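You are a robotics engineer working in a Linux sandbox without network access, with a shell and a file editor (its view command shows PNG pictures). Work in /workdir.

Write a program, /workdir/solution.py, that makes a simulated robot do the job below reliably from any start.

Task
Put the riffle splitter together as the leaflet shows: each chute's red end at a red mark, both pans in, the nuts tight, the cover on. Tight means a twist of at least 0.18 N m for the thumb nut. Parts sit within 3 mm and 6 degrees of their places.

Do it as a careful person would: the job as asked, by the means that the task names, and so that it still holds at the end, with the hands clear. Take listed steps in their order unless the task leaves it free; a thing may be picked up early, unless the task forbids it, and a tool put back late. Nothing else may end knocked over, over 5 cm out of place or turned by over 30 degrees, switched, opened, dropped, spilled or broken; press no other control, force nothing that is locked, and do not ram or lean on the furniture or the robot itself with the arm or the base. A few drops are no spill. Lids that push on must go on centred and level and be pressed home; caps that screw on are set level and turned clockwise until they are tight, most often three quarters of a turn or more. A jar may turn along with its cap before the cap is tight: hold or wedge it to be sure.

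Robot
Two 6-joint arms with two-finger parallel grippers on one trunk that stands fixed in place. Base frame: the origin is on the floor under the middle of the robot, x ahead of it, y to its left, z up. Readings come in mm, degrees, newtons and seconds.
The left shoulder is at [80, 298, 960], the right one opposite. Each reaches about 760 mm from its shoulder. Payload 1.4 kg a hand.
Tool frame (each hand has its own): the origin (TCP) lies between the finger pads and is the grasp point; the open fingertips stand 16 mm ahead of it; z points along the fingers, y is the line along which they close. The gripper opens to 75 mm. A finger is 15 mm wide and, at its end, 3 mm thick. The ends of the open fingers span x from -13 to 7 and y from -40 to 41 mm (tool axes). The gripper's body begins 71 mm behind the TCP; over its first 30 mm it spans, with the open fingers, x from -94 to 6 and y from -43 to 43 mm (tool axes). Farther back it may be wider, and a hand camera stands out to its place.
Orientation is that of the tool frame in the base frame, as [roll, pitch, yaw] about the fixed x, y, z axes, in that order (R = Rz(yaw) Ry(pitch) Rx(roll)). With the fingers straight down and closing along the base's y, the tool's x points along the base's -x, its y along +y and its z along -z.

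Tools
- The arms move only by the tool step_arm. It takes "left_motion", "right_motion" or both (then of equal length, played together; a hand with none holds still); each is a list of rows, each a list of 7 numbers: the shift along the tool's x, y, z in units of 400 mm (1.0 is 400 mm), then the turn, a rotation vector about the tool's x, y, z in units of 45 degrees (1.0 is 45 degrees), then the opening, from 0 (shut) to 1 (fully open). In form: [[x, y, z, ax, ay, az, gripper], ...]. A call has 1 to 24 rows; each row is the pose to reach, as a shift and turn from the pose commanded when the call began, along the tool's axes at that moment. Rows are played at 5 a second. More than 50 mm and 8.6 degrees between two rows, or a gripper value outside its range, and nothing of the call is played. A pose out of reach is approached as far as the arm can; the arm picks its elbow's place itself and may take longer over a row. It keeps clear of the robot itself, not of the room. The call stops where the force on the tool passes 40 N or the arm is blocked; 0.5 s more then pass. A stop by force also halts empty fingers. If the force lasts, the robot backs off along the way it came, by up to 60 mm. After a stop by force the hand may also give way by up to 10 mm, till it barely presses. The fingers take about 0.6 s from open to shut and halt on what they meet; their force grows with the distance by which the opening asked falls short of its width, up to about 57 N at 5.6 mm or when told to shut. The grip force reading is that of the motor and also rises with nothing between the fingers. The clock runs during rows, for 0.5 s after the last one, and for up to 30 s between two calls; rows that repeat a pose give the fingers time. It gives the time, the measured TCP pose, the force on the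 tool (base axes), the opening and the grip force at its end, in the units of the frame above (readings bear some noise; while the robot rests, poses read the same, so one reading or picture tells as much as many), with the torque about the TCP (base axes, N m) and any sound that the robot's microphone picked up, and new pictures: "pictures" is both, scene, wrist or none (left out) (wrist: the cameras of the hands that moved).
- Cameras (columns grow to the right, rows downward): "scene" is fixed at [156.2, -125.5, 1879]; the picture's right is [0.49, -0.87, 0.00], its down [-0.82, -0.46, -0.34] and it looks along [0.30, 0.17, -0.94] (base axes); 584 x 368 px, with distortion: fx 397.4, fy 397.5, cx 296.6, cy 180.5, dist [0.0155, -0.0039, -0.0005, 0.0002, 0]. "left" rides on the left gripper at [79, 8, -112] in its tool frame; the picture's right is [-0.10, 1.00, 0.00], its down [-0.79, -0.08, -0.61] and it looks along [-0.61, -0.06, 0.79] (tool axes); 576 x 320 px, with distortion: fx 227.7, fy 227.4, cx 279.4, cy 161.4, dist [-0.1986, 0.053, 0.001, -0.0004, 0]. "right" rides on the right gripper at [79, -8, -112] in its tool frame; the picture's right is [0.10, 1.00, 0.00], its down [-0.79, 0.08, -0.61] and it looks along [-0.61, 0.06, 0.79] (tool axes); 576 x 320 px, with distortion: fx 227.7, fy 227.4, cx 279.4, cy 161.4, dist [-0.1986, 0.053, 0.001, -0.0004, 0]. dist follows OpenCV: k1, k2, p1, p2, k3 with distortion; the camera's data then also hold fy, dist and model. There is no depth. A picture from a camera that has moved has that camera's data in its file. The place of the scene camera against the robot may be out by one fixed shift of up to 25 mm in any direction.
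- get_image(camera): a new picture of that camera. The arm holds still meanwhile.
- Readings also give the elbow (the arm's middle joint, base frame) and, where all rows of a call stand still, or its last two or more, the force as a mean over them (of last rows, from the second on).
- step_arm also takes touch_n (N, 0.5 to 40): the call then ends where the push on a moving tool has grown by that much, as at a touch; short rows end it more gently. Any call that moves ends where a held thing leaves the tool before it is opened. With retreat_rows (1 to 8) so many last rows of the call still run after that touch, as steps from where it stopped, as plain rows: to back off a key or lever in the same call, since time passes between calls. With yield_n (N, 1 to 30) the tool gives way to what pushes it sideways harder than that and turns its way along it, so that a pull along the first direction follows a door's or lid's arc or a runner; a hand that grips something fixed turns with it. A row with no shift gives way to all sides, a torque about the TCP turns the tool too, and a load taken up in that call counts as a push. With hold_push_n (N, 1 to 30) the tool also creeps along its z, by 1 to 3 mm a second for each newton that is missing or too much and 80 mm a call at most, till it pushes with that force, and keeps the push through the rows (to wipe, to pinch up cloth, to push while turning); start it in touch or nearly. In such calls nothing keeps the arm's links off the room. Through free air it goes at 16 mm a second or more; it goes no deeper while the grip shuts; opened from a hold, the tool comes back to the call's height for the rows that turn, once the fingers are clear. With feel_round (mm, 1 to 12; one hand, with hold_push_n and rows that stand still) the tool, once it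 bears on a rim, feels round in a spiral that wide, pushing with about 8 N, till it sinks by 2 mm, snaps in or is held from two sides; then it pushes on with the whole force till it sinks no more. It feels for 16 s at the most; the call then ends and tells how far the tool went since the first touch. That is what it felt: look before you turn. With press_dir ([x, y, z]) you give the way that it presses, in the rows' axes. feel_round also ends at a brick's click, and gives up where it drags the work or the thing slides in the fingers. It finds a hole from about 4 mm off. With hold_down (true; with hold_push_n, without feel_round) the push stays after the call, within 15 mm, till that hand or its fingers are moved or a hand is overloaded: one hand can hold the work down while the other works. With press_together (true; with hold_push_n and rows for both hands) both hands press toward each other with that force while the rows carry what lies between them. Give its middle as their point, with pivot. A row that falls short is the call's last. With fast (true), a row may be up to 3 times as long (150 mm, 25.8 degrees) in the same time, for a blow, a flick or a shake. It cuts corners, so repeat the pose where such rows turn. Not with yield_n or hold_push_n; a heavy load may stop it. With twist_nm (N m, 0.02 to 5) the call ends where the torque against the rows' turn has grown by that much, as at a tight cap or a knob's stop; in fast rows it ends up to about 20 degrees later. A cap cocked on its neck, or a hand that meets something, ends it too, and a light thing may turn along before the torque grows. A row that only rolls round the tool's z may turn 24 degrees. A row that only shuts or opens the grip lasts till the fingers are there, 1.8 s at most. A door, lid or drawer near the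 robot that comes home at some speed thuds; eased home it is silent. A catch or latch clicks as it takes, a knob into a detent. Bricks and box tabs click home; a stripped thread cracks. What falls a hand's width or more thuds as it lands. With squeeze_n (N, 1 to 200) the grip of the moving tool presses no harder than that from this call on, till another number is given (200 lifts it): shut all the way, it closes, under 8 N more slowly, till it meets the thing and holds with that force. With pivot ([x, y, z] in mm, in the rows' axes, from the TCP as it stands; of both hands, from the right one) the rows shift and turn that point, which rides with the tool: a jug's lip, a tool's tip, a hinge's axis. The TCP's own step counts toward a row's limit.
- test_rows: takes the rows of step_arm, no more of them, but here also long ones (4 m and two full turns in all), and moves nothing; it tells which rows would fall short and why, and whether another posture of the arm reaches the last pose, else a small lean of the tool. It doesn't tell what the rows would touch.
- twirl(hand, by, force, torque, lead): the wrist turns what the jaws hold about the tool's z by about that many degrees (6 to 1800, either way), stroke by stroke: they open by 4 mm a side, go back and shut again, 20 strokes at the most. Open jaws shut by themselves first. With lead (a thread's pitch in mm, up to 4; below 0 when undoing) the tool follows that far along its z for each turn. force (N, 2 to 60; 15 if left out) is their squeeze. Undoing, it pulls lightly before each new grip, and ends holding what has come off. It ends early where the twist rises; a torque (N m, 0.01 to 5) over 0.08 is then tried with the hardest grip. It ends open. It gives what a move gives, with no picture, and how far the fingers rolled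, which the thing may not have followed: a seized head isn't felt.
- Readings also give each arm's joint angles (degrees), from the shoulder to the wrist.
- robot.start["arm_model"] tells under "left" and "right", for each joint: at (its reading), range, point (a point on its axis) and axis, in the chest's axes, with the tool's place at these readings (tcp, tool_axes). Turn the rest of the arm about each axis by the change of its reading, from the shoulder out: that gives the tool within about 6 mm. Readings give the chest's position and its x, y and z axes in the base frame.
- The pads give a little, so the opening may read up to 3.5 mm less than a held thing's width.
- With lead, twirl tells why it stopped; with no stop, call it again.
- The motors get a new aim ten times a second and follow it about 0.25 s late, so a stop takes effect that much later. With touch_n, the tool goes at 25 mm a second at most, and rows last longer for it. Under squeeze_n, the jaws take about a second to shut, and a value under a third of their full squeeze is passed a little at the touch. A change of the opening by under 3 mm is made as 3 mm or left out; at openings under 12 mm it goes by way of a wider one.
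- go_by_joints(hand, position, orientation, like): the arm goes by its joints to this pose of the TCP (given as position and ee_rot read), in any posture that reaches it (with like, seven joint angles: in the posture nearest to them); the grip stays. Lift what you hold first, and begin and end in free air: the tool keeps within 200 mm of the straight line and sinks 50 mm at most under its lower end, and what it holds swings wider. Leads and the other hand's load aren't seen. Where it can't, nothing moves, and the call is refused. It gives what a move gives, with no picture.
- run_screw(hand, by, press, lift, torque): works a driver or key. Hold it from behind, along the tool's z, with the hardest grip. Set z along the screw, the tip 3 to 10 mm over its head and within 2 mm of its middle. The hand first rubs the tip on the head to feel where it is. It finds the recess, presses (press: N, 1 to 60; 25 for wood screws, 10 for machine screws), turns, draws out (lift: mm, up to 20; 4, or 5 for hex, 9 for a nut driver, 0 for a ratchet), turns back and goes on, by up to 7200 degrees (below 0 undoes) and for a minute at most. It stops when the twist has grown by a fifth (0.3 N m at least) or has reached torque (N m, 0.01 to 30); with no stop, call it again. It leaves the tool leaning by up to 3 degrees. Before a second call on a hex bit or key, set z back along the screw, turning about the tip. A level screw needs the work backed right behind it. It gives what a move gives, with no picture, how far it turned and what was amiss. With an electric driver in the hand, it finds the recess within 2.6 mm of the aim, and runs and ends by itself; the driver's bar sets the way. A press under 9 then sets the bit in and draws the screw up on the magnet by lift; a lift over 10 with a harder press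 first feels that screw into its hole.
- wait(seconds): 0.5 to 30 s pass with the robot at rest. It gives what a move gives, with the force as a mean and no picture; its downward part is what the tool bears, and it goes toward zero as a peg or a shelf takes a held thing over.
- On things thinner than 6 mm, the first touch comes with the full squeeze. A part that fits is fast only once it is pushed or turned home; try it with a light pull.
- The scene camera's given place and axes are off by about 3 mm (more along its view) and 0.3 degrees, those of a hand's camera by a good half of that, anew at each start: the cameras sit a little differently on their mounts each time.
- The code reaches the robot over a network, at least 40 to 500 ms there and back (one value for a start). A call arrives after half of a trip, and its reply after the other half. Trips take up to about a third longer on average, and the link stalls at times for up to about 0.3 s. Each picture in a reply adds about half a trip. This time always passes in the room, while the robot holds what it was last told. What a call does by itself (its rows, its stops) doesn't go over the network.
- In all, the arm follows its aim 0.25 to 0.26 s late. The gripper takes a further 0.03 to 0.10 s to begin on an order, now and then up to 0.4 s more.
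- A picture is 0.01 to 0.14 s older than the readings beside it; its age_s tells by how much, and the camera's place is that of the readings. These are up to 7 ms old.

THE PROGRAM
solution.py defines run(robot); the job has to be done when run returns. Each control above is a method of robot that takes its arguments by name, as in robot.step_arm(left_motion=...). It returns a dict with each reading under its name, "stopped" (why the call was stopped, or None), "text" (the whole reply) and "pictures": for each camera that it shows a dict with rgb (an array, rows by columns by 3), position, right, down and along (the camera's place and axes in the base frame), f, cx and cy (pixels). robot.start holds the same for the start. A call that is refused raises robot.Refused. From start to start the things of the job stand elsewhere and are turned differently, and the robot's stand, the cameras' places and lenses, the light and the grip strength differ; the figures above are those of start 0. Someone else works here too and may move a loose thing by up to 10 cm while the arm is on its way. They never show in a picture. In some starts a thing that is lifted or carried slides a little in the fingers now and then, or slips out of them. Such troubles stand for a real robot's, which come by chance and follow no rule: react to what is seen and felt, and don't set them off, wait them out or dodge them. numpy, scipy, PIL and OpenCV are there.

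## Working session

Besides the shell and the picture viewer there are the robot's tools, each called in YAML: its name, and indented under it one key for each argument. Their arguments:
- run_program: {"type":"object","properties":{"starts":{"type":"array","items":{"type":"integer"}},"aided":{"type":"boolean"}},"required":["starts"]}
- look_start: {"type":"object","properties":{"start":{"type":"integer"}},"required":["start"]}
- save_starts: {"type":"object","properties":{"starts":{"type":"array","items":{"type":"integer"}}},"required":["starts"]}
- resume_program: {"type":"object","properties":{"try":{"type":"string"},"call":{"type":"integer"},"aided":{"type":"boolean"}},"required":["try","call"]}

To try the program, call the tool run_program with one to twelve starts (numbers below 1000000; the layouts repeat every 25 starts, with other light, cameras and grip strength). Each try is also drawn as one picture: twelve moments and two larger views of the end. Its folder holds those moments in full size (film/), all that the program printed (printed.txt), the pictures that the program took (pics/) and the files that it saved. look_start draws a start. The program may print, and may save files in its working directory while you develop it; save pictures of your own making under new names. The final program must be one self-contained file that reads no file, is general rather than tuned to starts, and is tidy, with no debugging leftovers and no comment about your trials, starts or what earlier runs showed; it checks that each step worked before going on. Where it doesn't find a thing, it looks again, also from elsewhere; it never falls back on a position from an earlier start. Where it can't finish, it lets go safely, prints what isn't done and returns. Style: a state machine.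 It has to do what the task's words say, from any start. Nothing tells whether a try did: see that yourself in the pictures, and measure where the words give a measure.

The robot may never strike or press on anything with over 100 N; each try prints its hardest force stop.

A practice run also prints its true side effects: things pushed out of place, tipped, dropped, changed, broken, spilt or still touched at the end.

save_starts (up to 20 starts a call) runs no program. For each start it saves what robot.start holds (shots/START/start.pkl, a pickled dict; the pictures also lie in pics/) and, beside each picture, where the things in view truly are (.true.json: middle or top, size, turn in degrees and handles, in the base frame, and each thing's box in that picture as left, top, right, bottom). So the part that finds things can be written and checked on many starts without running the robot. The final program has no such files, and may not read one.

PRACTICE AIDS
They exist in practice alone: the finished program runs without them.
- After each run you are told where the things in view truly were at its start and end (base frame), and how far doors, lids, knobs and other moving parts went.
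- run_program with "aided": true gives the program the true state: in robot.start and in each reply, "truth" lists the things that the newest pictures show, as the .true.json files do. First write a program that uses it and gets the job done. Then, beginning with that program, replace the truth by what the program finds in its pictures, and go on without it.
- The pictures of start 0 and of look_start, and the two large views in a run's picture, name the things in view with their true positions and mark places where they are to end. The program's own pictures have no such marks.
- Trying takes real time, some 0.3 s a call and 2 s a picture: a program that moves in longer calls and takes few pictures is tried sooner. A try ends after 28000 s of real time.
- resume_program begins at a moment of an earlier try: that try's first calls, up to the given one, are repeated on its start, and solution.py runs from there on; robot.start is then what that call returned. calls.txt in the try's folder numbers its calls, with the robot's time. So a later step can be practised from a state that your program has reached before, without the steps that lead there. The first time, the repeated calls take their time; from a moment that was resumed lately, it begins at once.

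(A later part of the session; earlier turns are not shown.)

```bash
cd /workdir; cat src/c_parts.py src/d_kin.py src/e_view.py
```

```text
# ---------------------------------------------------------------- the parts
# Each part has its origin in the middle of its underside, z up. The frame, the pans, the hopper and
# the cover are long in y; a chute is long in x, with its red end toward +x.

D = dict(base_x=100, base_y=142, base_lo=6.6, base_z=7.4, wall_x=29.3, wall_in=89.2, wall_out=94.4, wall_z=113.3, shelf_x=15.9,
         shelf_y=142.3, shelf_z=113.3, shelf_t=7, stud_y=128.3, stud_r=3.3, stud_z=131, pitch=18.03, div_x=27, div_z=92,
         floor_z=62, floor_x=31, floor_t=1, rail_in=27, rail_out=29.1, rail_lo=86.2, rail_z=92.5, mark=5.8,
         bay_far=97, bay_near=33, bay_y=92, bay_z=15.5, bay_t=3,
         chute_x=25.9, chute_y=7.3, chute_z=50, chute_rim=6.45, chute_end=25.1, red_in=18.5, red_out=25.8, red_y=5.75,
         pan_x=29, pan_y=86.4, pan_z=42, pan_bx=26.5, pan_by=85.8,
         hop_x=45.1, hop_y=93.2, hop_z=46, hop_bx=26.3, hop_by=94, hop_band=37.5, ear_x=15.5, ear_y=142, ear_z=3.5, hole=128.4,
         cov_x=47, cov_y=95, cov_z=9.5, cov_t=.5, knob_r=12.4, knob_lo=20.4, knob_z=33, nut_r=13, nut_z=16, nut_lo=6)


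def frame_shape(d=D):
    s = Shape()
    s.box((-d['base_x'], d['base_x']), (-d['base_y'], d['base_y']), (d['base_lo'], d['base_z']), BLUE)
    s.box((-d['floor_x'], d['floor_x']), (-d['wall_in'], d['wall_in']), (d['floor_z'] - d['floor_t'], d['floor_z']), STEEL)
    for k in (1, -1):
        s.box((-d['wall_x'], d['wall_x']), (k * d['wall_in'], k * d['wall_out']), (d['base_z'], d['wall_z']), BLUE)
        s.box((-d['shelf_x'], d['shelf_x']), (k * d['wall_out'], k * d['shelf_y']),
              (d['shelf_z'] - d['shelf_t'], d['shelf_z']), BLUE)
        s.box((k * (d['bay_far'] - d['bay_t']), k * d['bay_far']), (-d['bay_y'], d['bay_y']), (d['base_z'], d['bay_z']), BLUE)
        s.rod((0, k * d['stud_y'], d['shelf_z']), (0, k * d['stud_y'], d['stud_z']), d['stud_r'], STEEL)
        s.rod((0, k * d['stud_y'], 8), (0, k * d['stud_y'], 107), 5, STEEL, False)
        s.box((k * d['rail_in'], k * d['rail_out']), (-d['wall_in'], d['wall_in']), (d['rail_lo'], d['rail_z']), STEEL, False)
        for i in range(5):
            for end in (1, -1):
                y = k * d['pitch'] * (4.5 - 2 * i) + end * d['mark']
                s.mark((k * d['rail_in'], y, d['rail_z']), (k * d['rail_out'], y, d['rail_z']), end * EY, EZ)
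                s.mark((k * d['rail_out'], y, d['rail_lo']), (k * d['rail_out'], y, d['rail_z']), end * EY, k * EX)
            y = k * d['pitch'] * (4.5 - 2 * i)
            s.mark((k * d['rail_in'], y - 4, d['rail_z']), (k * d['rail_in'], y + 4, d['rail_z']), -k * EX, EZ)
            s.mark((k * d['rail_out'], y - 4, d['rail_lo']), (k * d['rail_out'], y + 4, d['rail_lo']), -EZ, k * EX)
    for i in range(-4, 5):
        y = d['pitch'] * i
        s.box((-d['div_x'], d['div_x']), (y - .8, y + .8), (d['floor_z'], d['div_z']), STEEL, False)
        s.rim((-24, y, d['div_z']), (24, y, d['div_z']))
    return s


def chute_shape(d=D):
    s = Shape()
    x, y, z = d['chute_x'], d['chute_y'], d['chute_z']
    s.box((-x, x), (-y, y), (0, z), STEEL, LOWER)
    for k in (1, -1):
        s.rim((-24, k * d['chute_rim'], z), (16, k * d['chute_rim'], z))
        s.mark((19, k * d['red_y'], z), (25.5, k * d['red_y'], z), k * EY, EZ)
    s.mark((d['red_in'], -4.5, z), (d['red_in'], 4.5, z), -EX, EZ)
    s.mark((d['red_out'], -4.5, z), (d['red_out'], 4.5, z), EX, EZ)
    s.rim((-d['chute_end'], -4.5, z), (-d['chute_end'], 4.5, z))
    return s


def pan_shape(d=D):
    s = Shape()
    s.tub((d['pan_bx'], d['pan_by']), (d['pan_x'] + .6, d['pan_y'] + .6), (0, d['pan_z']), 1.2, LOWER)
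    s.box((-d['pan_bx'], d['pan_bx']), (-d['pan_by'], d['pan_by']), (0, 1), STEEL, False)
    s.rims_round(d['pan_x'], d['pan_y'], d['pan_z'])
    return s


def hopper_shape(d=D):
    s = Shape()
    top = d['hop_x'] + 1, d['hop_y'] + 1
    s.tub((d['hop_bx'], d['hop_by']), top, (0, d['hop_band']), 2, LOWER)
    s.tub(top, top, (d['hop_band'], d['hop_z']), 2, False)
    for k in (1, -1):
        s.box((-d['ear_x'], d['ear_x']), (k * d['hop_by'], k * d['ear_y']), (0, d['ear_z']), STEEL)
    s.rims_round(d['hop_x'], d['hop_y'], d['hop_z'])
    return s


def cover_shape(d=D):
    s = Shape()
    s.box((-d['cov_x'], d['cov_x']), (-d['cov_y'], d['cov_y']), (d['cov_z'] - d['cov_t'], d['cov_z']), STEEL)
    s.rod((0, 0, d['knob_lo']), (0, 0, d['knob_z']), d['knob_r'], BLACK)
    s.rod((0, 0, d['cov_z']), (0, 0, d['knob_lo']), 6, BLACK, False)
    return s


def nut_shape(d=D):
    s = Shape()
    s.rod((0, 0, d['nut_lo']), (0, 0, d['nut_z']), d['nut_r'], BLACK)
    s.rod((0, 0, 0), (0, 0, d['nut_lo']), 7, BLACK, False)
    return s


def leaflet_shape(d=D):
    s = Shape(60)
    s.block([(x, y, z) for z, near in ((0, 0), (280, 101)) for x, y in ((near, -210), (130, -210), (130, 210), (near, 210))],
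            PAPER, LOWER)
    return s


BUILD = dict(leaflet=leaflet_shape, frame=frame_shape, chute=chute_shape, pan=pan_shape, hopper=hopper_shape, cover=cover_shape, nut=nut_shape)
SHAPES = {kind: build() for kind, build in BUILD.items()}


def finger_corners(width, side):
    """Corners of a finger's hull in the tool frame."""
    steps = ((16, -3, 3), (-10, -27, 7.6), (-40, -55, 19.6), (-55, -94, 25), (-71, -94, 25))
    return np.array([(x, side * (width / 2 + y), z) for z, back, thick in steps for x in (6, back) for y in (0, thick)])



def finger_shape(side):
    s = Shape(7)
    steps = ((16, -8, 3), (-12.5, -29, 7.3), (-40, -55, 18.7), (-58, -94, 20))
    rings = [[(6.5, 0, z), (back, 0, z), (back, side * thick, z), (6.5, side * thick, z)] for z, back, thick in steps]
    for lower, upper in zip(rings, rings[1:]):
        s.block(lower + upper, BLACK, False)
    return s


def palm_shape():
    """The gripper's body and the wrist, with some room to spare."""
    s = Shape(14)
    s.box((-97, 8), (-45, 45), (-104, -53), BLACK, False)
    s.rod((-44, 0, -104), (-44, 0, -205), 38, BLACK, False)
    return s


def camera_shape(sign):
    s = Shape(12)
    s.box((69, 105), (9 * sign - 18, 9 * sign + 18), (-140, -102), BLACK, False)
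    s.rod((-10, 0, -122), (72, 0, -122), 11, BLACK, False)
    return s


FINGERS = {side: finger_shape(side) for side in (1, -1)}
CAMERAS = {sign: camera_shape(sign) for sign in (1, -1)}
PALM = palm_shape()


def hand_pieces(sign, tool, width):
    return ([(FINGERS[side], tool @ shift(y=side * width / 2)) for side in (1, -1)]
            + [(PALM, tool), (CAMERAS[sign], tool)])

# ---------------------------------------------------------------- kinematics

LIMITS = np.array([[-148, 173], [-88, 118], [27, 175], [-88, 88], [2, 178], [-118, 118]], float)
UPPER_ARM, FOREARM, FOREARM_RISE, WRIST_DROP = 264.0, 245.0, 60.0, 74.0
WRIST_TO_TCP = np.array([44.0, 0, 166.3])
DOWN = np.diag([-1.0, 1, -1, 1])      # fingers down, camera toward the robot


def chain(sign, q):
    """Tool pose in the base frame, and each joint's axis and a point on it; sign is 1 left and -1 right."""
    angles = np.radians([-sign * q[0], q[1], q[2] - 90, q[3] - 90, sign * (q[4] - 90), sign * q[5]])
    links = ((60, 300 * sign, 960), (20, 0, 0), (0, 0, UPPER_ARM), (FOREARM, 0, FOREARM_RISE), (0, 0, -WRIST_DROP), (0, 0, 0))
    T, axes, points = np.eye(4), np.zeros((6, 3)), np.zeros((6, 3))
    for j, (axis, way) in enumerate(zip((2, 1, 1, 1, 0, 2), (-sign, 1, 1, 1, sign, sign))):
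        T[:3, 3] += T[:3, :3] @ links[j]
        axes[j], points[j] = way * T[:3, axis], T[:3, 3]
        u, v, c, s = (axis + 1) % 3, (axis + 2) % 3, np.cos(angles[j]), np.sin(angles[j])
        T[:3, u], T[:3, v] = c * T[:3, u] + s * T[:3, v], c * T[:3, v] - s * T[:3, u]
    return T @ DOWN @ shift(*WRIST_TO_TCP), axes, points


def joints_for(sign, T):
    """Joint angles for a tool pose in the base frame; None beyond the arm's length."""
    wrist = apply(T, -WRIST_TO_TCP) - [60, 300 * sign, 960]
    heading = np.degrees(np.arctan2(wrist[1], wrist[0]))
    R = rz(-heading) @ T @ DOWN
    pitch, side, roll = np.arctan2(R[0, 2], R[2, 2]), np.arcsin(np.clip(-R[1, 2], -1, 1)), np.arctan2(R[1, 0], R[1, 1])
    out = np.hypot(*wrist[:2]) - 20 + WRIST_DROP * np.sin(pitch)
    up = wrist[2] + WRIST_DROP * np.cos(pitch)
    fore = np.hypot(FOREARM, FOREARM_RISE)
    cosine = (out ** 2 + up ** 2 - UPPER_ARM ** 2 - fore ** 2) / (2 * UPPER_ARM * fore)
    if abs(cosine) > 1:
        return None
    bend = np.arccos(cosine)
    shoulder = np.arctan2(out, up) - np.arctan2(fore * np.sin(bend), UPPER_ARM + fore * cosine)
    elbow = bend + np.arctan2(FOREARM_RISE, FOREARM)
    return np.r_[-sign * heading, np.degrees([shoulder, elbow, pitch + np.pi - shoulder - elbow,
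                                              np.pi / 2 + sign * side, sign * roll])]


def joint_room(q):
    """Degrees left to the nearest joint limit."""
    return -99.0 if q is None else float(np.minimum(q - LIMITS[:, 0], LIMITS[:, 1] - q).min())


def twists(axes, points):
    """Columns (shift of the origin, turn) per degree about each axis."""
    return np.vstack([np.cross(points, axes).T * np.radians(1), axes.T])


def body_twists(T):
    """Twists of the shifts along, and turns about, a pose's own axes."""
    return np.hstack([np.vstack([T[:3, :3], np.zeros((3, 3))]), twists(T[:3, :3].T, np.tile(T[:3, 3], (3, 1)))])


# ---------------------------------------------------------------- pictures

GAMMA = 2.2
MIXES = np.array([[-1, 0, 1], [1, -1.3, .3], [-.8, -.2, 0], [.1, .45, .45], [.3, .4, .3]], np.float32)
BLUR_BIAS = np.array([.17, .65, -.48, 0, 0])        # pixels by which blur moves each kind of edge outward
BLUENESS = np.array([0, 3, 2, 2, 0, 1])             # order of the materials in hue; 0 where it is not certain


class View:
    """A picture of a hand camera: its lens, its colours and which pixels the hand leaves free."""

    def __init__(self, picture, mount, width):
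        self.lens = np.array([[picture['f'], 0, picture['cx']], [0, picture.get('fy', picture['f']), picture['cy']],
                              [0, 0, 1]])
        self.dist = np.array(picture.get('dist', np.zeros(5)), float)
        rgb = picture['rgb'].astype(np.float32)
        self.size = rgb.shape[1::-1]
        fingers = self.covered(mount, finger_corners(width, 1)) | self.covered(mount, finger_corners(width, -1))
        hand = fingers | self.covered(mount, corners_of((-94, 6), (-43, 43), (-58, -100)))
        grey = rgb[cv2.erode(fingers, np.ones((11, 11), np.uint8)) > 0].mean(0)
        self.rgb = rgb = rgb * (grey.mean() / grey)
        self.free = cv2.distanceTransform(1 - hand, cv2.DIST_L2, 3)
        self.light = cv2.GaussianBlur(100 * (rgb / 100) ** GAMMA, (0, 0), 0.5)

    def covered(self, mount, corners):
        """The pixels behind a convex piece of the hand."""
        seen = apply(inv(mount), np.linspace(corners[:, None], corners[None], 6).reshape(-1, 3))
        pixels = self.project(seen[seen[:, 2] > 0.4 * np.linalg.norm(seen, axis=1)])
        return cv2.fillConvexPoly(np.zeros(self.size[::-1], np.uint8), cv2.convexHull(pixels.round().astype(np.int32)), 1)

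    def project(self, points):
        xy = points[:, :2] / np.maximum(points[:, 2:], 1e-3)
        x, y = xy.T
        k1, k2, p1, p2, k3 = self.dist
        r = x * x + y * y
        bent = xy * (1 + r * (k1 + r * (k2 + r * k3)))[:, None]
        bent += np.c_[2 * p1 * x * y + p2 * (r + 2 * x * x), p1 * (r + 2 * y * y) + 2 * p2 * x * y]
        return bent * np.diag(self.lens)[:2] + self.lens[:2, 2]

    def slopes(self, points):
        """Pixels per mm along the camera's axes."""
        return np.stack([(self.project(points + 0.1 * e) - self.project(points)) / 0.1 for e in np.eye(3)], -1)

    def rays(self, pixels):
        xy = cv2.undistortPointsIter(np.asarray(pixels, float).reshape(-1, 1, 2), self.lens, self.dist, None, None,
                                     (cv2.TERM_CRITERIA_COUNT, 20, 0)).reshape(-1, 2)
        return unit(np.c_[xy, np.ones(len(xy))])

    def sample(self, image, pixels):
        return cv2.remap(image, pixels.astype(np.float32), None, cv2.INTER_LINEAR, borderMode=cv2.BORDER_REPLICATE)

    def open_at(self, pixels):
        """Whether pixels lie in the picture and clear of the hand."""
        inside = ((pixels > 2) & (pixels < np.array(self.size) - 3)).all(-1)
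        return inside & (self.sample(self.free, np.clip(pixels, -1, 1e4).reshape(len(pixels), -1, 2))
                         .reshape(inside.shape) > 2.5)

    def find_edges(self, pixels, normals, kinds, sigma, masked=True):
        """Offset along each normal, and strength, of the edge of that kind which is both strong and near."""
        reach = np.ceil(2.5 * sigma.max())
        steps = np.arange(-reach - 3, reach + 3.1, 0.5)
        grid = pixels[:, None] + (steps + BLUR_BIAS[kinds, None])[..., None] * normals[:, None]
        along = normals[:, None, ::-1] * [1, -1]
        colours = sum(self.sample(self.light, grid + k * along) for k in (-2, -0.7, 0.7, 2)) / 4
        level = (gaussian_filter1d(colours.mean(-1), 4, axis=1) + 10) * 1.76
        signal = np.einsum('nsc,nc->ns', colours, MIXES[kinds])
        soft = gaussian_filter1d(signal, 0.8, axis=1)
        ridge = np.minimum(gaussian_filter1d(signal, 1.6, axis=1, order=2) * -12,
                           3 * (soft - np.maximum(np.roll(soft, 4, 1), np.roll(soft, -4, 1))))
        response = np.where(kinds[:, None] == RIDGE, ridge, gaussian_filter1d(signal, 1.4, axis=1, order=1) * -6) / level
        if masked:
            response *= self.open_at(grid)
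        offsets, left, middle, right = steps[6:-6], response[:, 5:-7], response[:, 6:-6], response[:, 7:-5]
        score = np.where((middle >= left) & (middle > right), np.sqrt(middle.clip(0, 0.6)), 0)
        at = (score * np.exp(-0.5 * (offsets / sigma[:, None]) ** 2)).argmax(1)
        a, b, c, s = (v[np.arange(len(at)), at] for v in (left, middle, right, score))
        return offsets[at] + 0.25 * (a - c) / np.minimum(a - 2 * b + c, -1e-6) * (s > 0), b * (s > 0)
```

```bash
cd /workdir; cat src/f_belief.py src/g_grips.py
```

```text
# ---------------------------------------------------------------- what is known, and how well
# One Kalman filter holds the bench's height, each arm's hidden errors and the pose of each part.
# Its coordinates are those of the base frame, but with z = 0 on the bench top.

BENCH_HEIGHT = 740.0                  # first guess
OFFSETS, DRIFT, MOUNT = slice(0, 6), slice(6, 12), slice(12, 18)
DRIFT_SIGMA = np.array([.2, .25, .3, .3, .3, .3])
BACKLASH = np.array([.15, .05, .05, .05, .11, .11])


class Limb:
    """The hidden errors of one arm and its camera."""

    def __init__(self, belief, sign, mount):
        self.belief, self.sign, self.given_mount = belief, sign, mount
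        self.errors = np.zeros(18)
        self.index = belief.grow(spread(*[2.5] * 6, *DRIFT_SIGMA, 1.3, 1.3, 2.8, .2, .2, .2))
        self.q, self.slack = np.zeros(6), np.zeros(6)
        belief.limbs.append(self)

    def read(self, q, heading):
        """Takes in new joint readings, reached in the directions of heading."""
        keep = np.exp(-np.linalg.norm(q - self.q) / 30)
        self.slack = np.clip(self.slack - heading * np.abs(q - self.q), -BACKLASH, BACKLASH)
        self.q = q
        self.errors[DRIFT] *= keep
        self.belief.loosen(self.index[DRIFT], spread(*DRIFT_SIGMA) * (1 - keep ** 2), keep)

    def hidden(self):
        """True joint angles less their readings."""
        return self.errors[OFFSETS] + self.errors[DRIFT] + self.slack

    def mount(self):
        return self.given_mount @ shift(*self.errors[MOUNT][:3]) @ turn(self.errors[MOUNT][3:])

    def where(self, q=None):
        return shift(z=-self.belief.height) @ chain(self.sign, (self.q if q is None else q) + self.hidden())[0]

    def joints(self, pose):
        """The readings at which the tool truly has this pose."""
        q = joints_for(self.sign, shift(z=self.belief.height) @ pose)
        return None if q is None else q - self.hidden()

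    def placed(self):
        """The tool's pose, and its twist for each entry of the state."""
        T, axes, points = chain(self.sign, self.q + self.hidden())
        rates = np.zeros((6, len(self.belief.cov)))
        rates[2, 0] = -1
        rates[:, self.index[OFFSETS]] = rates[:, self.index[DRIFT]] = twists(axes, points - self.belief.height * EZ)
        return shift(z=-self.belief.height) @ T, rates

    def camera(self):
        T, rates = self.placed()
        T = T @ self.mount()
        rates[:, self.index[MOUNT]] = body_twists(T)
        return T, rates


def image_normals(view, local, points, tangents, outs):
    """Pixels of edge points, their outward normals in the picture, and how squarely each edge is seen."""
    seen = apply(local, points)
    pixels = view.project(seen)
    along = view.project(seen + tangents @ local[:3, :3].T) - pixels
    normals = unit(along[:, ::-1] * [1, -1])
    outward = np.sum((view.project(seen + outs @ local[:3, :3].T) - pixels) * normals, 1)
    return pixels, np.where(outward[:, None] < 0, -normals, normals), np.linalg.norm(along, axis=1) * seen[:, 2] / view.lens[0, 0]


class Part:
    """A part with its pose on its holder: the bench (None), a limb or another part."""
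    masked = True

    def __init__(self, belief, kind, pose, cov, holder=None):
        self.belief, self.kind, self.shape = belief, kind, SHAPES.get(kind)
        self.holder, self.pose = holder, pose
        self.index = belief.grow(cov) if cov is not None else None
        self.match = self.shown = 0

    def where(self):
        return self.holder.where() @ self.pose if self.holder else self.pose

    def placed(self):
        T, rates = self.holder.placed() if self.holder else (np.eye(4), np.zeros((6, len(self.belief.cov))))
        T = T @ self.pose
        if self.index is not None:
            rates[:, self.index] = body_twists(T)
        return T, rates

    def put(self, holder, where, cov):
        self.holder, self.pose = holder, inv(holder.where()) @ where if holder else where
        self.belief.loosen(self.index, cov, 0)

    def edges(self, view, camera):
        """The edge points that the camera sees: their places on the part, normals in the picture and kinds."""
        local = inv(camera) @ self.where()
        eye = inv(local)[:3, 3]
        points, tangents, outs, materials, kinds = self.shape.outline(eye, np.clip(np.linalg.norm(eye) / 40, 3, 9))
        pixels, normals, square = image_normals(view, local, points, tangents, outs)
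        keep = (apply(local, points)[:, 2] > 30) & view.open_at(pixels) & (square > 0.2)
        points, pixels, normals, materials, kinds = (a[keep] for a in (points, pixels, normals, materials, kinds))
        if not len(points):
            return points, normals, kinds
        seen = apply(local, points)
        rays = np.vstack([unit(seen), view.rays(pixels + 2.2 * normals), view.rays(pixels - 1.2 * normals)])
        depth, material = (a.reshape(3, -1) for a in self.belief.cast(camera, rays, self))
        far, border = np.linalg.norm(seen, axis=1), kinds < 0
        kinds = np.where(border, np.where(materials == BLACK, DARK, HUE), kinds)
        plain = (material[1] != materials) & (material[2] == materials) & ((kinds == DARK) | (BLUENESS[material[1]] > 0))
        keep = (depth[0] > far - 3) & (depth[1] > far - 12) & (plain | ~border)
        flip = (kinds == HUE) & (BLUENESS[materials] < BLUENESS[material[1]])
        return points[keep], np.where(flip[:, None], -normals, normals)[keep], kinds[keep]


class Fingers(Part):
    """The open fingers' outline, which tells how the camera sits on the hand."""
    masked = False

    def __init__(self, limb, width):
        super().__init__(limb.belief, 'fingers', np.eye(4), None, limb)
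        lines = (((6, 2.9, 12), (6, 6.65, -9), 1), ((6, 9.2, -17), (6, 17.9, -38), 1), ((-15.2, 0, 8), (-36.6, 0, -25), -1))
        self.lines = np.array([[(point + width / 2 * EY) * flip, unit(np.subtract(b, a)) * flip, out * EY * flip]
                               for a, b, out in lines for point in np.linspace(a, b, 9) for flip in (1, np.array([1, -1, 1]))])

    def edges(self, view, camera):
        normals = image_normals(view, inv(camera) @ self.where(), *self.lines.transpose(1, 0, 2))[1]
        return self.lines[:, 0], normals, np.full(len(normals), DARK)


class Belief:
    def __init__(self, height):
        self.height, self.cov = height, spread(20)
        self.limbs, self.parts, self.walls = [], [], []

    def grow(self, cov):
        old = len(self.cov)
        self.cov = block_diag(self.cov, cov)
        return np.arange(old, len(self.cov))

    def loosen(self, index, cov, keep=1.0):
        self.cov[index] *= keep
        self.cov[:, index] *= keep
        self.cov[np.ix_(index, index)] += cov

    def add(self, kind, pose, cov):
        self.parts.append(Part(self, kind, pose, cov))
        return self.parts[-1]

    def save(self):
        return (self.height, [limb.errors.copy() for limb in self.limbs], [(part, part.pose) for part in self.parts],
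                self.cov.copy())

    def restore(self, saved, change=None):
        self.height, self.cov, self.parts = saved[0], saved[3].copy(), [part for part, _ in saved[2]]
        change = np.zeros(len(self.cov)) if change is None else change
        self.height += change[0]
        for limb, errors in zip(self.limbs, saved[1]):
            limb.errors = errors + change[limb.index]
        for part, pose in saved[2]:
            part.pose = pose @ shift(*change[part.index[:3]]) @ turn(change[part.index[3:]])

    def cast(self, camera, rays, extra=None):
        """Depth and material along rays of the camera."""
        down = -rays @ camera[2, :3]
        depth = np.where(down > 0.05, camera[2, 3] / np.maximum(down, 0.05) + 2, np.inf)
        material = np.where(down > 0.05, BENCH, NOTHING)
        for part in self.parts + [extra] * (extra is not None and extra not in self.parts):
            local = inv(camera) @ part.where()
            near = np.flatnonzero(np.linalg.norm(np.cross(rays, apply(local, part.shape.middle)), axis=1) < part.shape.radius)
            if len(near):
                d, m = part.shape.cast(inv(local)[:3, 3], rays[near] @ local[:3, :3])
                front = d < depth[near]
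                depth[near[front]], material[near[front]] = d[front], m[front]
        return depth, material

    @staticmethod
    def rows(view, camera, part, points, normals):
        """Where points of a part fall in the picture, and how their shifts along normals depend on the state."""
        pose, rates = part.placed()
        world = apply(pose, points)
        seen = apply(inv(camera[0]), world)
        pull = np.einsum('ni,nij->nj', normals, view.slopes(seen)) @ camera[0][:3, :3].T
        return view.project(seen), np.c_[pull, np.cross(world, pull) * np.radians(1)], rates - camera[1]

    def observe(self, view, limb, parts, rounds=5):
        """Fits the state to the edges of these parts in one picture; each part notes how well it matched."""
        saved, prior = self.save(), self.cov.copy()
        change, cov = np.zeros(len(prior)), prior
        for step in range(rounds):
            found, camera = [], limb.camera()
            for part in parts:
                points, normals, kinds = part.edges(view, camera[0])
                part.shown, part.match = len(points), 0.0
                if len(points) < 4:
                    continue
                pixels, rows, rates = self.rows(view, camera, part, points, normals)
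                wide, tight = (np.sqrt(np.sum(rows @ (rates @ c @ rates.T) * rows, 1).clip(0)) for c in (prior, cov))
                sigma = np.maximum(np.minimum(wide, 14) * 0.5 ** step, 2 * tight.clip(0.5, 7))
                offset, strength = view.find_edges(pixels, normals, kinds, sigma, part.masked)
                weight = np.clip(strength / 0.25, 0, 1) ** 2 * (strength > 0.06)
                part.match = float(np.mean((strength > 0.08) & (np.abs(offset) < 1.5)))
                found.append((part, points, normals, pixels + offset[:, None] * normals, weight, sigma))
            for _ in range(3):
                info, drive, camera = np.zeros_like(prior), np.zeros(len(prior)), limb.camera()
                for part, points, normals, goals, weight, sigma in found:
                    pixels, rows, rates = self.rows(view, camera, part, points, normals)
                    miss = np.sum((goals - pixels) * normals, 1)
                    w = weight / (1 + (miss / (0.8 * sigma)) ** 2) ** 2 / (1.0 + (0.5 * sigma) ** 2)
                    info += rates.T @ (rows.T * w @ rows) @ rates
                    drive += rates.T @ (rows.T @ (w * miss))
                cov = np.linalg.solve(np.eye(len(prior)) + prior @ info, prior)
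                change = cov @ (drive + info @ change)
                self.restore(saved, change)
        self.cov = (cov + cov.T) / 2
        return found


# ---------------------------------------------------------------- ways to hold each part
# A grip is the tool's pose on the part, the width between the pads, the opening to come with, and a cost.

Grip = namedtuple('Grip', 'pose width opening cost')
FINGERTIP = 16.0


def hold(tip, yaw, lean, roll=0.0):
    """Tool pose with the middle of the fingertips at tip; a lean points the fingers away from the camera."""
    return shift(*tip) @ rz(yaw) @ rx(roll) @ ry(-lean) @ DOWN @ shift(z=-FINGERTIP)


def both_ways(grips):
    return grips + [grip._replace(pose=rz(180) @ grip.pose) for grip in grips]


def chute_grips():
    leans = (-45, -30, -15, 0, 10, 20, 30, 38, 45, 55)
    faces = [Grip(hold((x, 0, 36 + abs(lean) / 8), 0, lean), 14.5, opening, abs(lean - 8) / 30 + abs(x) / 15 + (opening < 30) / 2)
             for lean in leans for x in (0, -12) for opening in (34, 26)]
    ends = [Grip(hold((0, 0, 36 + abs(lean) / 8), 90, lean), 52, 68, 1 + abs(lean) / 30) for lean in leans]
    return both_ways(faces + ends)


def pan_grips():
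    leans = (0, 8, 15, 22, 30, 38, 45, 52)
    ends = [Grip(hold((x, y, 24), 0, lean), 1.2, 22, lean / 60 + abs(x) / 30)
            for lean in leans for x in (-12, 0, 12, 20) for y in (86.2, -86.2)]
    sides = [Grip(hold((x, y, 24), 90, lean, np.sign(x) * 3.4), 1.2, 22, 0.5 + lean / 60 + abs(y) / 100)
             for lean in leans for x in (27.7, -27.7) for y in (-60, -30, 0, 30, 60)]
    return both_ways(ends + sides)


def hopper_grips():
    return both_ways([Grip(hold((x, y, 24), 0, lean), 2, 22, abs(lean - 10) / 40 + abs(x) / 30)
                      for lean in (0, 10, 18, 26, 34) for x in (0, -12) for y in (93.1, -93.1)])


def round_hold(low, yaw, lean):
    """Tool pose on an upright knob, with the fingertips down to the height low."""
    return rz(yaw) @ hold((lean / 10, 0, low + lean / 8), 0, lean)


def round_grips(low, width, step):
    return [Grip(round_hold(low, yaw, lean), width, width + 18, abs(lean - 10) / 40)
            for lean in (0, 10, 20, 28, 35, 41, 46, 50) for yaw in range(0, 360, step)]


GRIPS = dict(chute=chute_grips(), pan=pan_grips(), hopper=hopper_grips(), nut=round_grips(4, 26, 15),
             cover=round_grips(18, 25, 15))
```

```bash
cd /workdir; cat src/h_arm.py src/j_hands.py
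```

```text
# ---------------------------------------------------------------- moving an arm
# Friction keeps each joint behind its command by about PLAY, so commands lead the wanted angles by that much.

PLAY = np.array([.3, 1.2, .78, .6, .62, .56])
PLAY_PER_MM = np.array([0, .0035, .002, .002, 0, 0])        # it grows as the arm stretches
ROUGH = np.array([.1, .22, .32, .28, .13, .14])             # and varies by this much from move to move
JOINT_SETS = [np.array(chosen, bool) for chosen in product((0, 1), repeat=6)][1:]
DETOURS = ((0, 0), (40, 0), (70, 40), (110, 0), (130, 70), (20, 70), (190, 130))     # (up, back)
FULL_WIDTH = 75.0


class Trouble(Exception):
    """A step did not work out; the scene has to be looked at again."""


def read_pose(reply, side):
    T = shift(*reply[side + '_position'])
    T[:3, :3] = Rotation.from_euler('xyz', reply[side + '_ee_rot'], degrees=True).as_matrix()
    return T


def camera_pose(picture):
    T = shift(*picture['position'])
    T[:3, :3] = Rotation.from_matrix(np.array([picture['right'], picture['down'], picture['along']]).T).as_matrix()
    return T


def blend(A, B, share):
    return nudge(A, gap(A, B) * share)


def eased(count):
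    """Shares of a way that starts briskly and ends slowly."""
    t = np.arange(1, count + 1) / count
    return t * (1 + t - t * t) if count > 2 else t


class Friction:
    """Learns by how much each joint trails its command: a sag, and a play against the way it last moved."""

    def __init__(self, sign):
        self.sign, self.mean, self.cov = sign, np.zeros((6, 2)), np.eye(2) * ROUGH[:, None, None] ** 2

    def lag(self, q, heading):
        points = chain(self.sign, q)[2]
        stretch = np.linalg.norm((points[5] - points[0])[:2]) - 373
        return self.mean[:, 0] + heading * (PLAY + PLAY_PER_MM * max(stretch, -100) + self.mean[:, 1])

    def doubt(self, sag, play=0.0):
        self.cov += spread(sag, play) * ROUGH[:, None, None] ** 2

    def learn(self, q, moved, heading, command):
        far = 0.3 + min(np.linalg.norm(moved) / 60, 0.6)
        self.doubt(far, far)
        miss = command - q - self.lag(q, heading)
        h = np.c_[np.ones(6), heading]
        pull = np.einsum('jab,jb->ja', self.cov, h)
        noise = (ROUGH * (0.25 + np.minimum(np.abs(moved) / 6, 1))) ** 2
        gain = pull * (((moved * heading > 0.03) | (miss * heading > 0)) / (np.sum(pull * h, 1) + noise))[:, None]
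        self.mean += gain * miss[:, None]
        self.mean[:, 1] = np.clip(self.mean[:, 1], -0.5 * PLAY, PLAY)
        self.cov -= gain[:, :, None] * pull[:, None, :]


class Arm(Limb):
    def __init__(self, robot, belief, side):
        self.robot, self.side = robot, side
        mount = inv(read_pose(robot.start, side)) @ camera_pose(robot.start['pictures'][side])
        super().__init__(belief, 1 if side == 'left' else -1, mount)
        self.heading, self.friction = np.zeros(6), Friction(self.sign)
        self.take(robot.start)
        self.command, self.opening = self.q.copy(), self.width

    # -- talking to the robot

    def take(self, reply):
        q = joints_for(self.sign, read_pose(reply, self.side))
        listed = np.array(reply[self.side + '_joint angles'], float)[[0, 1, 3, 4, 5, 6]]
        self.read(listed if q is None or np.abs(q - listed).max() > 1 else q, self.heading)
        self.width, self.reply = reply[self.side + '_width'], reply
        self.picture = (reply.get('pictures') or {}).get(self.side)

    def view(self):
        picture = self.picture or self.robot.get_image(camera=self.side)['pictures'][self.side]
        self.picture = None
        return View(picture, self.mount(), self.width)

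    def send(self, commands, openings=None, look=False, **options):
        """Plays joint commands, one a row; returns False if the arm was stopped on the way."""
        openings = np.broadcast_to(self.opening if openings is None else openings, len(commands))
        rows, last = [], self.command
        for command, opening in zip(np.clip(commands, LIMITS[:, 0] + .3, LIMITS[:, 1] - .3), openings):
            step = gap(chain(self.sign, last)[0], chain(self.sign, command)[0])
            count = int(max(np.linalg.norm(step[:3]) / 44, np.linalg.norm(step[3:]) / 7.6)) + 1
            rows += [(q, opening) for q in np.linspace(last, command, count + 1)[1:]]
            last = command
        while rows:
            batch, rows = rows[:24], rows[24:]
            back, motion = inv(chain(self.sign, self.command)[0]), []
            for q, opening in batch:
                T = back @ chain(self.sign, q)[0]
                motion.append(np.r_[T[:3, 3] / 400, rotvec(T) / 45, np.clip(opening / FULL_WIDTH, 0, 1)].tolist())
            if look and not rows:
                options['pictures'] = 'wrist'
            reply = self.robot.step_arm(**{self.side + '_motion': motion}, **options)
            self.command, self.opening = batch[-1][0], float(batch[-1][1])
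            self.take(reply)
            if reply['stopped'] or any('out of reach' in key for key in reply):
                self.command = self.q.copy()
                self.friction.doubt(3)
                return False
        return True

    def follow(self, path, free=True, **options):
        """Leads the joints through the readings of path; free says that nothing is touched at its end."""
        at, command, commands, first = self.q, self.command, [], np.zeros(6)
        for q in path:
            moving = np.abs(q - at) > 0.03
            self.heading = np.where(moving, np.sign(q - at), self.heading)
            first = np.where((first == 0) & moving, self.heading, first) if len(commands) < 3 else first
            command, at = np.where(moving, q + self.friction.lag(q, self.heading), command), np.where(moving, q, at)
            commands.append(command)
        before, taut = self.q, self.q + self.friction.lag(self.q, 0.8 * first)
        taut = np.where(first * (taut - self.command) > 0, taut, self.command)
        arrived = self.send([taut] + commands + commands[-1:], **options)
        if arrived and free:
            self.friction.learn(self.q, self.q - before, self.heading, self.command)
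        return arrived

    def fingers(self, opening, **options):
        self.send([self.command], opening, **options)

    # -- what the hand may meet

    def load(self):
        return next((part for part in self.belief.parts if part.holder is self), None)

    def pieces(self, pose, width):
        load = self.load()
        return hand_pieces(self.sign, pose, width) + ([(load.shape, pose @ load.pose)] if load else [])

    def obstacles(self, *without):
        others = [piece for arm in self.belief.limbs if arm is not self for piece in arm.pieces(arm.where(), arm.width)]
        return others + self.belief.walls + [(part.shape, part.where()) for part in self.belief.parts
                                             if part not in without and not isinstance(part.holder, Limb)]

    def reaches(self, pose, room=4.0):
        """Whether pose leaves each joint that much room, and the elbow three times as much before it is straight."""
        q = self.joints(pose)
        return joint_room(q) > room and q[2] > LIMITS[2, 0] + 3 * room

    # -- long ways

    def leg(self, a, b, pace):
        """Readings from a to b, about pace mm apart."""
        way = gap(self.where(a), self.where(b))
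        count = int(max(np.linalg.norm(way[:3]), 5 * np.linalg.norm(way[3:]), 4 * np.abs(b - a).max()) / pace) + 1
        return [a + (b - a) * share for share in eased(count)]

    def route(self, goal, width):
        """Readings along a way to goal that keeps clear of everything."""
        obstacles, width = self.obstacles(), max(width, self.width)

        def clear(a, b, margin):
            return all(clearance(self.pieces(self.where(q), width), obstacles, margin) >= margin for q in self.leg(a, b, 14))

        ends = []
        for q in (self.q, goal):
            pose = self.where(q)
            margin = clearance(self.pieces(pose, width), obstacles, 14) - 3
            home = unit([*(np.array([60, 300 * self.sign]) - pose[:2, 3]), 0])
            vias = [self.joints(shift(*(home * back + up * EZ)) @ pose) for up, back in DETOURS]
            ends.append([(rank, q, via, margin) for rank, via in enumerate(vias) if joint_room(via) > 2])
        for wanted in (22, 12):
            for a, b in sorted(product(*ends), key=lambda pair: pair[0][0] + pair[1][0]):
                if (all(clearance(self.pieces(self.where(end[2]), width), obstacles, wanted) >= wanted for end in (a, b))
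                        and clear(a[2], b[2], wanted) and clear(*a[1:]) and clear(*b[1:])):
                    stops = [self.q] + [a[2]] * (a[0] > 0) + [b[2]] * (b[0] > 0) + [goal]
                    return [q for start, end in zip(stops, stops[1:]) for q in self.leg(start, end, 36)]
        raise Trouble('no free way for the %s arm' % self.side)

    def travel(self, pose, opening=None, look=False):
        if not self.reaches(pose, 0):
            raise Trouble("out of the %s arm's reach" % self.side)
        path = self.route(self.joints(pose), opening or 0)
        if not self.follow(path, openings=opening, look=look):
            raise Trouble('the %s arm was stopped' % self.side)

    # -- short ways

    def glide(self, goal, pace=6, **options):
        """Goes straight to goal, about pace mm a row, or as far as the arm reaches."""
        here = self.where()
        way = gap(here, goal)
        count = int(max(np.linalg.norm(way[:3]), np.linalg.norm(way[3:]) * 4) / pace) + 1
        path = list(takewhile(lambda q: joint_room(q) > 0, (self.joints(blend(here, goal, s)) for s in eased(count))))
        return bool(path) and self.follow(path, **options)

    def miss(self, offset, goal):
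        """The way from a pose that rides on the tool to goal, along the goal's axes."""
        return gap(inv(goal) @ self.where() @ offset, np.eye(4))

    def steer(self, offset, goal, tolerance, **options):
        """One short step to goal, made with those joints that promise to end nearest to it."""
        _, axes, points = chain(self.sign, self.q + self.hidden())
        local = inv(goal) @ shift(z=-self.belief.height)
        origin = (inv(goal) @ self.where() @ offset)[:3, 3]
        rates = twists(axes @ local[:3, :3].T, apply(local, points) - origin) / np.array(tolerance)[:, None]
        wanted, best = self.miss(offset, goal) / tolerance, (np.inf, None)
        for chosen in JOINT_SETS:
            step, part = np.zeros(6), rates[:, chosen]
            step[chosen] = np.linalg.solve(part.T @ part + 0.02 * np.eye(chosen.sum()), part.T @ wanted)
            scatter = ROUGH * np.where(step * self.heading > 0, 0.3, 0.7) * chosen
            cost = np.sum((wanted - rates @ step) ** 2) + np.sum((rates * scatter) ** 2)
            if cost < best[0] and joint_room(self.q + step) > 0:
                best = cost, step
        return best[1] is not None and self.follow(self.leg(self.q, self.q + best[1], 2.5), **options)

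    def settle(self, offset, goal, tolerance, tries=5):
        for _ in range(tries):
            if np.abs(self.miss(offset, goal) / tolerance).max() < 1:
                return True
            self.steer(offset, goal, tolerance)
        return False


# ---------------------------------------------------------------- taking and setting down

SAME = np.eye(4)
SLOP = dict(chute=(.3, 1.5, .3), pan=(2, 1.5, 1), hopper=(3, 1.5, 1), nut=(.5, 3, .5), cover=(1, 2, 1))
WEIGHT = dict(chute=1, pan=3, hopper=4, nut=0.5, cover=3)
RESTING = spread(.5, .5, .1, .1, .1, .5)


def about(T, cov):
    """Covariance along a part's own axes of a small motion that is given at the pose T on that part."""
    M = block_diag(T[:3, :3], T[:3, :3])
    M = lever(T[:3, 3], np.zeros(3)) @ M
    return M @ cov @ M.T


class Hands:
    def __init__(self, robot):
        self.belief = Belief(BENCH_HEIGHT)
        self.left, self.right = self.arms = [Arm(robot, self.belief, side) for side in ('left', 'right')]
        self.frame = None

    def look(self, arm, tag=''):
        view = arm.view()
        found = self.belief.observe(view, arm, self.belief.parts)
        snap(self.belief, view, arm, found, tag)  # DEV
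        return view

    def pick(self, arm, part, grip):
        arm.travel(shift(z=36) @ part.where() @ grip.pose, grip.opening, look=True)
        self.belief.loosen(part.index, RESTING * 9)
        self.look(arm, 'pick')
        if part.match < 0.4:
            raise Trouble('the %s is not where it was' % part.kind)
        offset = inv(grip.pose)
        tolerance = np.array([2, 2, 1.2, 2, 2, 2])
        note('pick hover miss', arm.miss(offset, shift(z=36) @ part.where()))  # DEV
        arm.settle(offset, shift(z=28) @ part.where(), [6, 5, 18, 5, 5, 5])
        arm.steer(offset, part.where(), tolerance)
        arm.settle(offset, part.where(), [3, 3, 2, 3, 3, 3], 3)
        note('pick miss', arm.miss(offset, part.where()))  # DEV
        before = inv(part.where()) @ arm.where()
        arm.fingers(0)
        note('width', arm.width, arm.reply[arm.side + '_gripper_force'])  # DEV
        if abs(arm.width + 1.2 - grip.width) > 3:
            raise Trouble('the fingers missed the %s' % part.kind)
        off = gap(SAME, inv(grip.pose) @ before) * [1, 0, 1, 0, 1, 0]
        held = grip.pose @ nudge(SAME, off)
        part.put(arm, arm.where() @ inv(held), about(held, spread(1.2, .15, 1.2, *SLOP[part.kind])))
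        arm.friction.doubt(WEIGHT[part.kind])
        arm.glide(shift(z=36) @ arm.where(), 8, look=True)
        self.look(arm, 'lifted')
        note('held', gap(SAME, grip.pose @ part.pose), part.match)  # DEV

    def release(self, arm, part, opening, seat, doubt):
        arm.fingers(opening)
        part.put(self.frame, self.frame.where() @ seat, doubt)
        arm.friction.doubt(WEIGHT[part.kind])
        arm.glide(shift(z=35) @ arm.where(), 8, look=True)
        self.look(arm, 'placed')
        note('PLACED', gap(seat, part.pose), part.match)  # DEV

    def insert(self, arm, part, seat):
        edge = inv(seat) @ shift(-26, seat[1, 3], 62)
        goal = lambda x, y, z, pitch: self.frame.where() @ shift(x - 26, seat[1, 3] + y, z) @ ry(-pitch)
        tolerance = np.array([1.3, .4, 1.8, 1, 2, .7])
        arm.travel(goal(3, 0, 128, 10) @ inv(part.pose @ edge), look=True)
        self.look(arm, 'hover')
        note('held', gap(SAME, self.grip.pose @ part.pose), part.match)  # DEV
        arm.settle(part.pose @ edge, goal(3, 0, 119, 10), [6, 3, 16, 3, 4, 3])
        for y in (0, 0, .7, -.7, 1.3, -1.3):
            arm.steer(part.pose @ edge, goal(3, y, 98, 10), tolerance)
            note('  P1', arm.miss(part.pose @ edge, goal(3, y, 98, 10)))  # DEV
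            arm.settle(part.pose @ edge, goal(3, y, 97, 10), [2.2, .6, 3.5, 1.5, 3, 1], 3)
            note('  P1', arm.miss(part.pose @ edge, goal(3, y, 97, 10)))  # DEV
            arm.steer(part.pose @ edge, goal(3, y, 82, 10), tolerance, free=False)
            m = arm.miss(part.pose @ edge, goal(3, y, 82, 10))
            note('  P2', m)  # DEV
            if m[2] > -7.5:
                arm.steer(part.pose @ edge, goal(-3, y, 82, 8), tolerance, free=False)
                note('  P3', arm.miss(part.pose @ edge, goal(-3, y, 82, 8)))  # DEV
                arm.steer(part.pose @ edge, goal(-2, y, 76, 0), tolerance, free=False)
                note('  P4', arm.miss(part.pose @ edge, goal(-2, y, 76, 0)))  # DEV
                if arm.miss(part.pose @ inv(seat) @ shift(26, seat[1, 3], 62), goal(52, 0, 76, 0))[2] > -11:
                    break
            arm.glide(goal(3, 0, 102, 10) @ inv(part.pose @ edge), look=True)
            self.look(arm, 'again')
        self.release(arm, part, self.grip.width + 9, seat, spread(1, 1, 3, 2, 2, 1))

    def hopper_on(self, arm, other, part, seat):
        hole = lambda k: part.pose @ inv(seat) @ shift(0, 128.3 * k, 113.3)
        goal = lambda z, roll, x=0, y=0: self.frame.where() @ shift(x, y - 128.3, z) @ rx(roll)
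        tolerance = np.array([.45, .45, 1.5, .6, 1.5, .6])
        arm.travel(goal(150, 3.5) @ inv(hole(-1)), look=True)
        self.look(arm, 'hover')
        note('held', gap(SAME, self.grip.pose @ part.pose), part.match)  # DEV
        other.travel(self.frame.where() @ hold((0, 200, 185), -35, 12), look=True)
        self.look(other, 'other')
        note('held', gap(SAME, self.grip.pose @ part.pose), part.match)  # DEV
        for x, y in ((0, 0), (0, 0), (1, 0), (-1, 0), (0, 1), (0, -1)):
            arm.steer(hole(-1), goal(138, 3.5, x, y), tolerance, look=True)
            self.look(arm, 'near')
            arm.settle(hole(-1), goal(135, 3.5, x, y), [.7, .7, 2.5, 1, 2, 1.5])
            note('  P1', arm.miss(hole(-1), goal(135, 3.5, x, y)))  # DEV
            arm.steer(hole(-1), goal(122, 3.5, x, y), tolerance, free=False, look=True)
            self.look(arm, 'in')
            m = arm.miss(hole(-1), goal(122, 3.5))
            note('  P2', m)  # DEV
            if m[2] > -6:
                break
        far = lambda z, x=0: self.frame.where() @ shift(x, 128.3, z) @ rx((z - 122) / 4.48)
        tolerance = np.array([.4, 1.5, 1.5, .6, 1.5, .25])
        for x in (0, 0, 1, -1, 2, -2):
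            arm.steer(hole(1), far(136, x), tolerance, free=False)
            for _ in range(4):
                self.look(other, 'other')
                m = arm.miss(hole(1), far(135, x))
                note('  Q1', m, 'held', gap(SAME, self.grip.pose @ part.pose))  # DEV
                if abs(m[0]) < .7 and abs(m[2]) < 3:
                    break
                arm.steer(hole(1), far(135, x), tolerance, free=False)
            arm.steer(hole(1), far(119, x), tolerance, free=False)
            self.look(other, 'other in')
            m = arm.miss(hole(1), far(119))
            note('  Q2', m)  # DEV
            if m[2] > -8:
                break
        arm.steer(part.pose, self.frame.where() @ shift(z=-2) @ seat, [1, 1, 1, .5, 1, .5], free=False)
        note('  Q3', arm.miss(part.pose, self.frame.where() @ seat))  # DEV
        self.release(arm, part, 18, seat, spread(1, 1, 3, 1, 2, .5))
        self.look(other, 'other placed')
        note('PLACED', gap(seat, part.pose), part.match)  # DEV

    def nut_on(self, arm, part, yaws, options):
        k = arm.sign
        yaw = yaws[0] - yaw_of(self.grip.pose @ DOWN)
        goal = lambda z, turned=0: self.frame.where() @ flat(0, 128.3 * k, z, yaw - turned)
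        tolerance = np.array([.45, .45, 1.5, 1.5, 1.5, 4])
        arm.travel(goal(160) @ inv(part.pose), look=True)
        self.look(arm, 'hover')
        note('held', gap(SAME, self.grip.pose @ part.pose), part.match)  # DEV
        arm.steer(part.pose, goal(139), tolerance, look=True)
        self.look(arm, 'near')
        arm.settle(part.pose, goal(135), [.7, .7, 2.5, 2, 2, 6])
        note('  P1', arm.miss(part.pose, goal(135)))  # DEV
        arm.steer(part.pose, goal(122), tolerance, free=False, look=True)
        self.look(arm, 'in')
        note('  P2', arm.miss(part.pose, goal(122)))  # DEV
        sweep = yaws[0] - yaws[1]
        for stroke in range(16):
            z = (inv(self.frame.where()) @ part.where())[2, 3]
            path = [arm.joints(goal(z - 2.5, t) @ inv(part.pose)) for t in np.linspace(0, sweep, int(sweep / 7) + 1)[1:]]
            arm.follow(path, free=False, look=stroke % 3 == 0, **options)
            m = arm.miss(part.pose, goal(z, sweep))
            note('  stroke', stroke, 'z', z, m, 'M', arm.reply[arm.side + '_moment'], 'F', arm.reply[arm.side + '_contact_force'], arm.width)  # DEV
            if stroke % 3 == 0:
                self.look(arm, 'stroke')
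            if abs(m[5]) > 8:
                break
            z = max((inv(self.frame.where()) @ part.where())[2, 3], 116.8)
            arm.fingers(38)
            now = yaw - yaw_of(inv(self.frame.where()) @ part.where())
            arm.follow([arm.joints(goal(z, t) @ inv(part.pose)) for t in np.linspace(sweep, 0, int(sweep / 7) + 1)[1:]], look=stroke % 3 == 0)
            if stroke % 3 == 0:
                pose = part.pose
                part.put(self.frame, goal(z), spread(.3, .3, 2, .3, .3, .1))
                self.look(arm, 'open')
                note('  nut z', part.pose[2, 3], part.match)  # DEV
                z = part.pose[2, 3]
                part.put(arm, arm.where() @ pose, spread(.3, .3, .3, .3, .3, .1))
            arm.settle(part.pose, goal(z), [2, 2, 1.5, 3, 3, 6], 2)
            arm.fingers(0)
        self.release(arm, part, 38, flat(0, 128.3 * k, z, 0), spread(1, 1, 3, 1, 1, .1))

    def cover_on(self, arm, part, seat):
        goal = lambda rise: self.frame.where() @ shift(z=rise) @ seat
        tolerance = np.array([.5, .5, 1.5, .5, .8, .4])
        arm.travel(goal(35) @ inv(part.pose), look=True)
        self.look(arm, 'hover')
        note('held', gap(SAME, self.grip.pose @ part.pose), part.match)  # DEV
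        arm.steer(part.pose, goal(17), tolerance, look=True)
        self.look(arm, 'near')
        arm.settle(part.pose, goal(12), [.8, .8, 2.5, 1, 1.5, .5])
        note('  P1', arm.miss(part.pose, goal(12)))  # DEV
        arm.steer(part.pose, goal(-5), tolerance, free=False, look=True)
        self.look(arm, 'in')
        note('  P2', arm.miss(part.pose, goal(0)))  # DEV
        self.release(arm, part, 40, seat, spread(2, 2, 3, 1, 2, 1))

    def pan_in(self, arm, part, seat, along):
        k = np.sign(seat[0, 3])
        goal = lambda x, z, roll=0: self.frame.where() @ shift(k * x, along, z) @ shift(*seat[:3, 3]) @ rx(roll) @ shift(*-seat[:3, 3]) @ seat
        tolerance = np.array([.7, .7, 1.5, .7, 1.5, .6])
        arm.travel(goal(11, 38) @ inv(part.pose), look=True)
        self.look(arm, 'hover')
        note('held', gap(SAME, self.grip.pose @ part.pose), part.match)  # DEV
        arm.steer(part.pose, goal(4, 17), tolerance, look=True)
        self.look(arm, 'near')
        arm.settle(part.pose, goal(1, 12), [1.3, 1.3, 2.5, 1.2, 2, 1])
        note('  P1', arm.miss(part.pose, goal(1, 12)))  # DEV
        rest = goal(0, 6.4, 4.2) if along else goal(0, 0)
        arm.steer(part.pose, shift(z=-2) @ rest, tolerance, free=False)
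        note('  P2', arm.miss(part.pose, rest))  # DEV
        self.release(arm, part, 18, inv(self.frame.where()) @ rest, spread(2, 2, 1, 1, 1, 1.5))

    def pan_home(self, arm, part, seat):
        best, obstacles = [], arm.obstacles(part)
        for yaw, lean, roll in product(range(-20, 31, 10), (0, 6, 12, 18, 24), (-40, -50, -60)):
            tool = hold((0, 0, 0), yaw, lean, roll)
            tips = apply(tool, corners_of((-8, 6.5), (-3, 3), (16,)))
            tip = shift(*-tips[tips[:, 1] < tips[:, 1].min() + 1].mean(0)) @ tool
            poses = [self.frame.where() @ shift(62, 86 + y, 32) @ tip for y in (-2, 30, 75)]
            if all(arm.reaches(pose, 5) for pose in poses):
                best.append((min(clearance(hand_pieces(1, pose, 0), obstacles, 12) for pose in poses) - abs(yaw) / 20, yaw, lean, roll, tip))
        note('push', max(best, key=lambda b: b[0])[:4])  # DEV
        tip = inv(max(best, key=lambda b: b[0])[4])
        goal = lambda x, y, z=32: self.frame.where() @ shift(x, y + 86.3, z)
        tolerance = np.array([.6, .8, 1.5, 3, 3, 3])
        arm.travel(goal(62, part.pose[1, 3] + 25, 40) @ inv(tip), 0, look=True)
        self.look(arm, 'before push')
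        arm.settle(tip, goal(62, part.pose[1, 3] + 5), [1.2, 3, 3, 4, 4, 4])
        for y in (35, 12, 0, 0):
            arm.glide(goal(62, y) @ inv(tip), 3, free=False, look=True)
            at = (inv(self.frame.where()) @ arm.where() @ tip)[:3, 3]
            y = at[1] - 86.3
            roll = np.degrees(8.1 / (174.3 - y)) if y > 3 else 0
            part.put(self.frame, self.frame.where() @ shift(part.pose[0, 3], y, 7.4 + roll * 1.5) @ rx(roll) @ rz(yaw_of(part.pose)), spread(2, 2, 1, .7, .7, 1.5))
            self.look(arm, 'pushed')
            note('  pushed', at, gap(seat, part.pose), part.match)  # DEV
        arm.glide(goal(62, 40, 55) @ inv(tip), look=True)
        self.look(arm, 'after push')
        note('PLACED', gap(seat, part.pose), part.match)  # DEV
```

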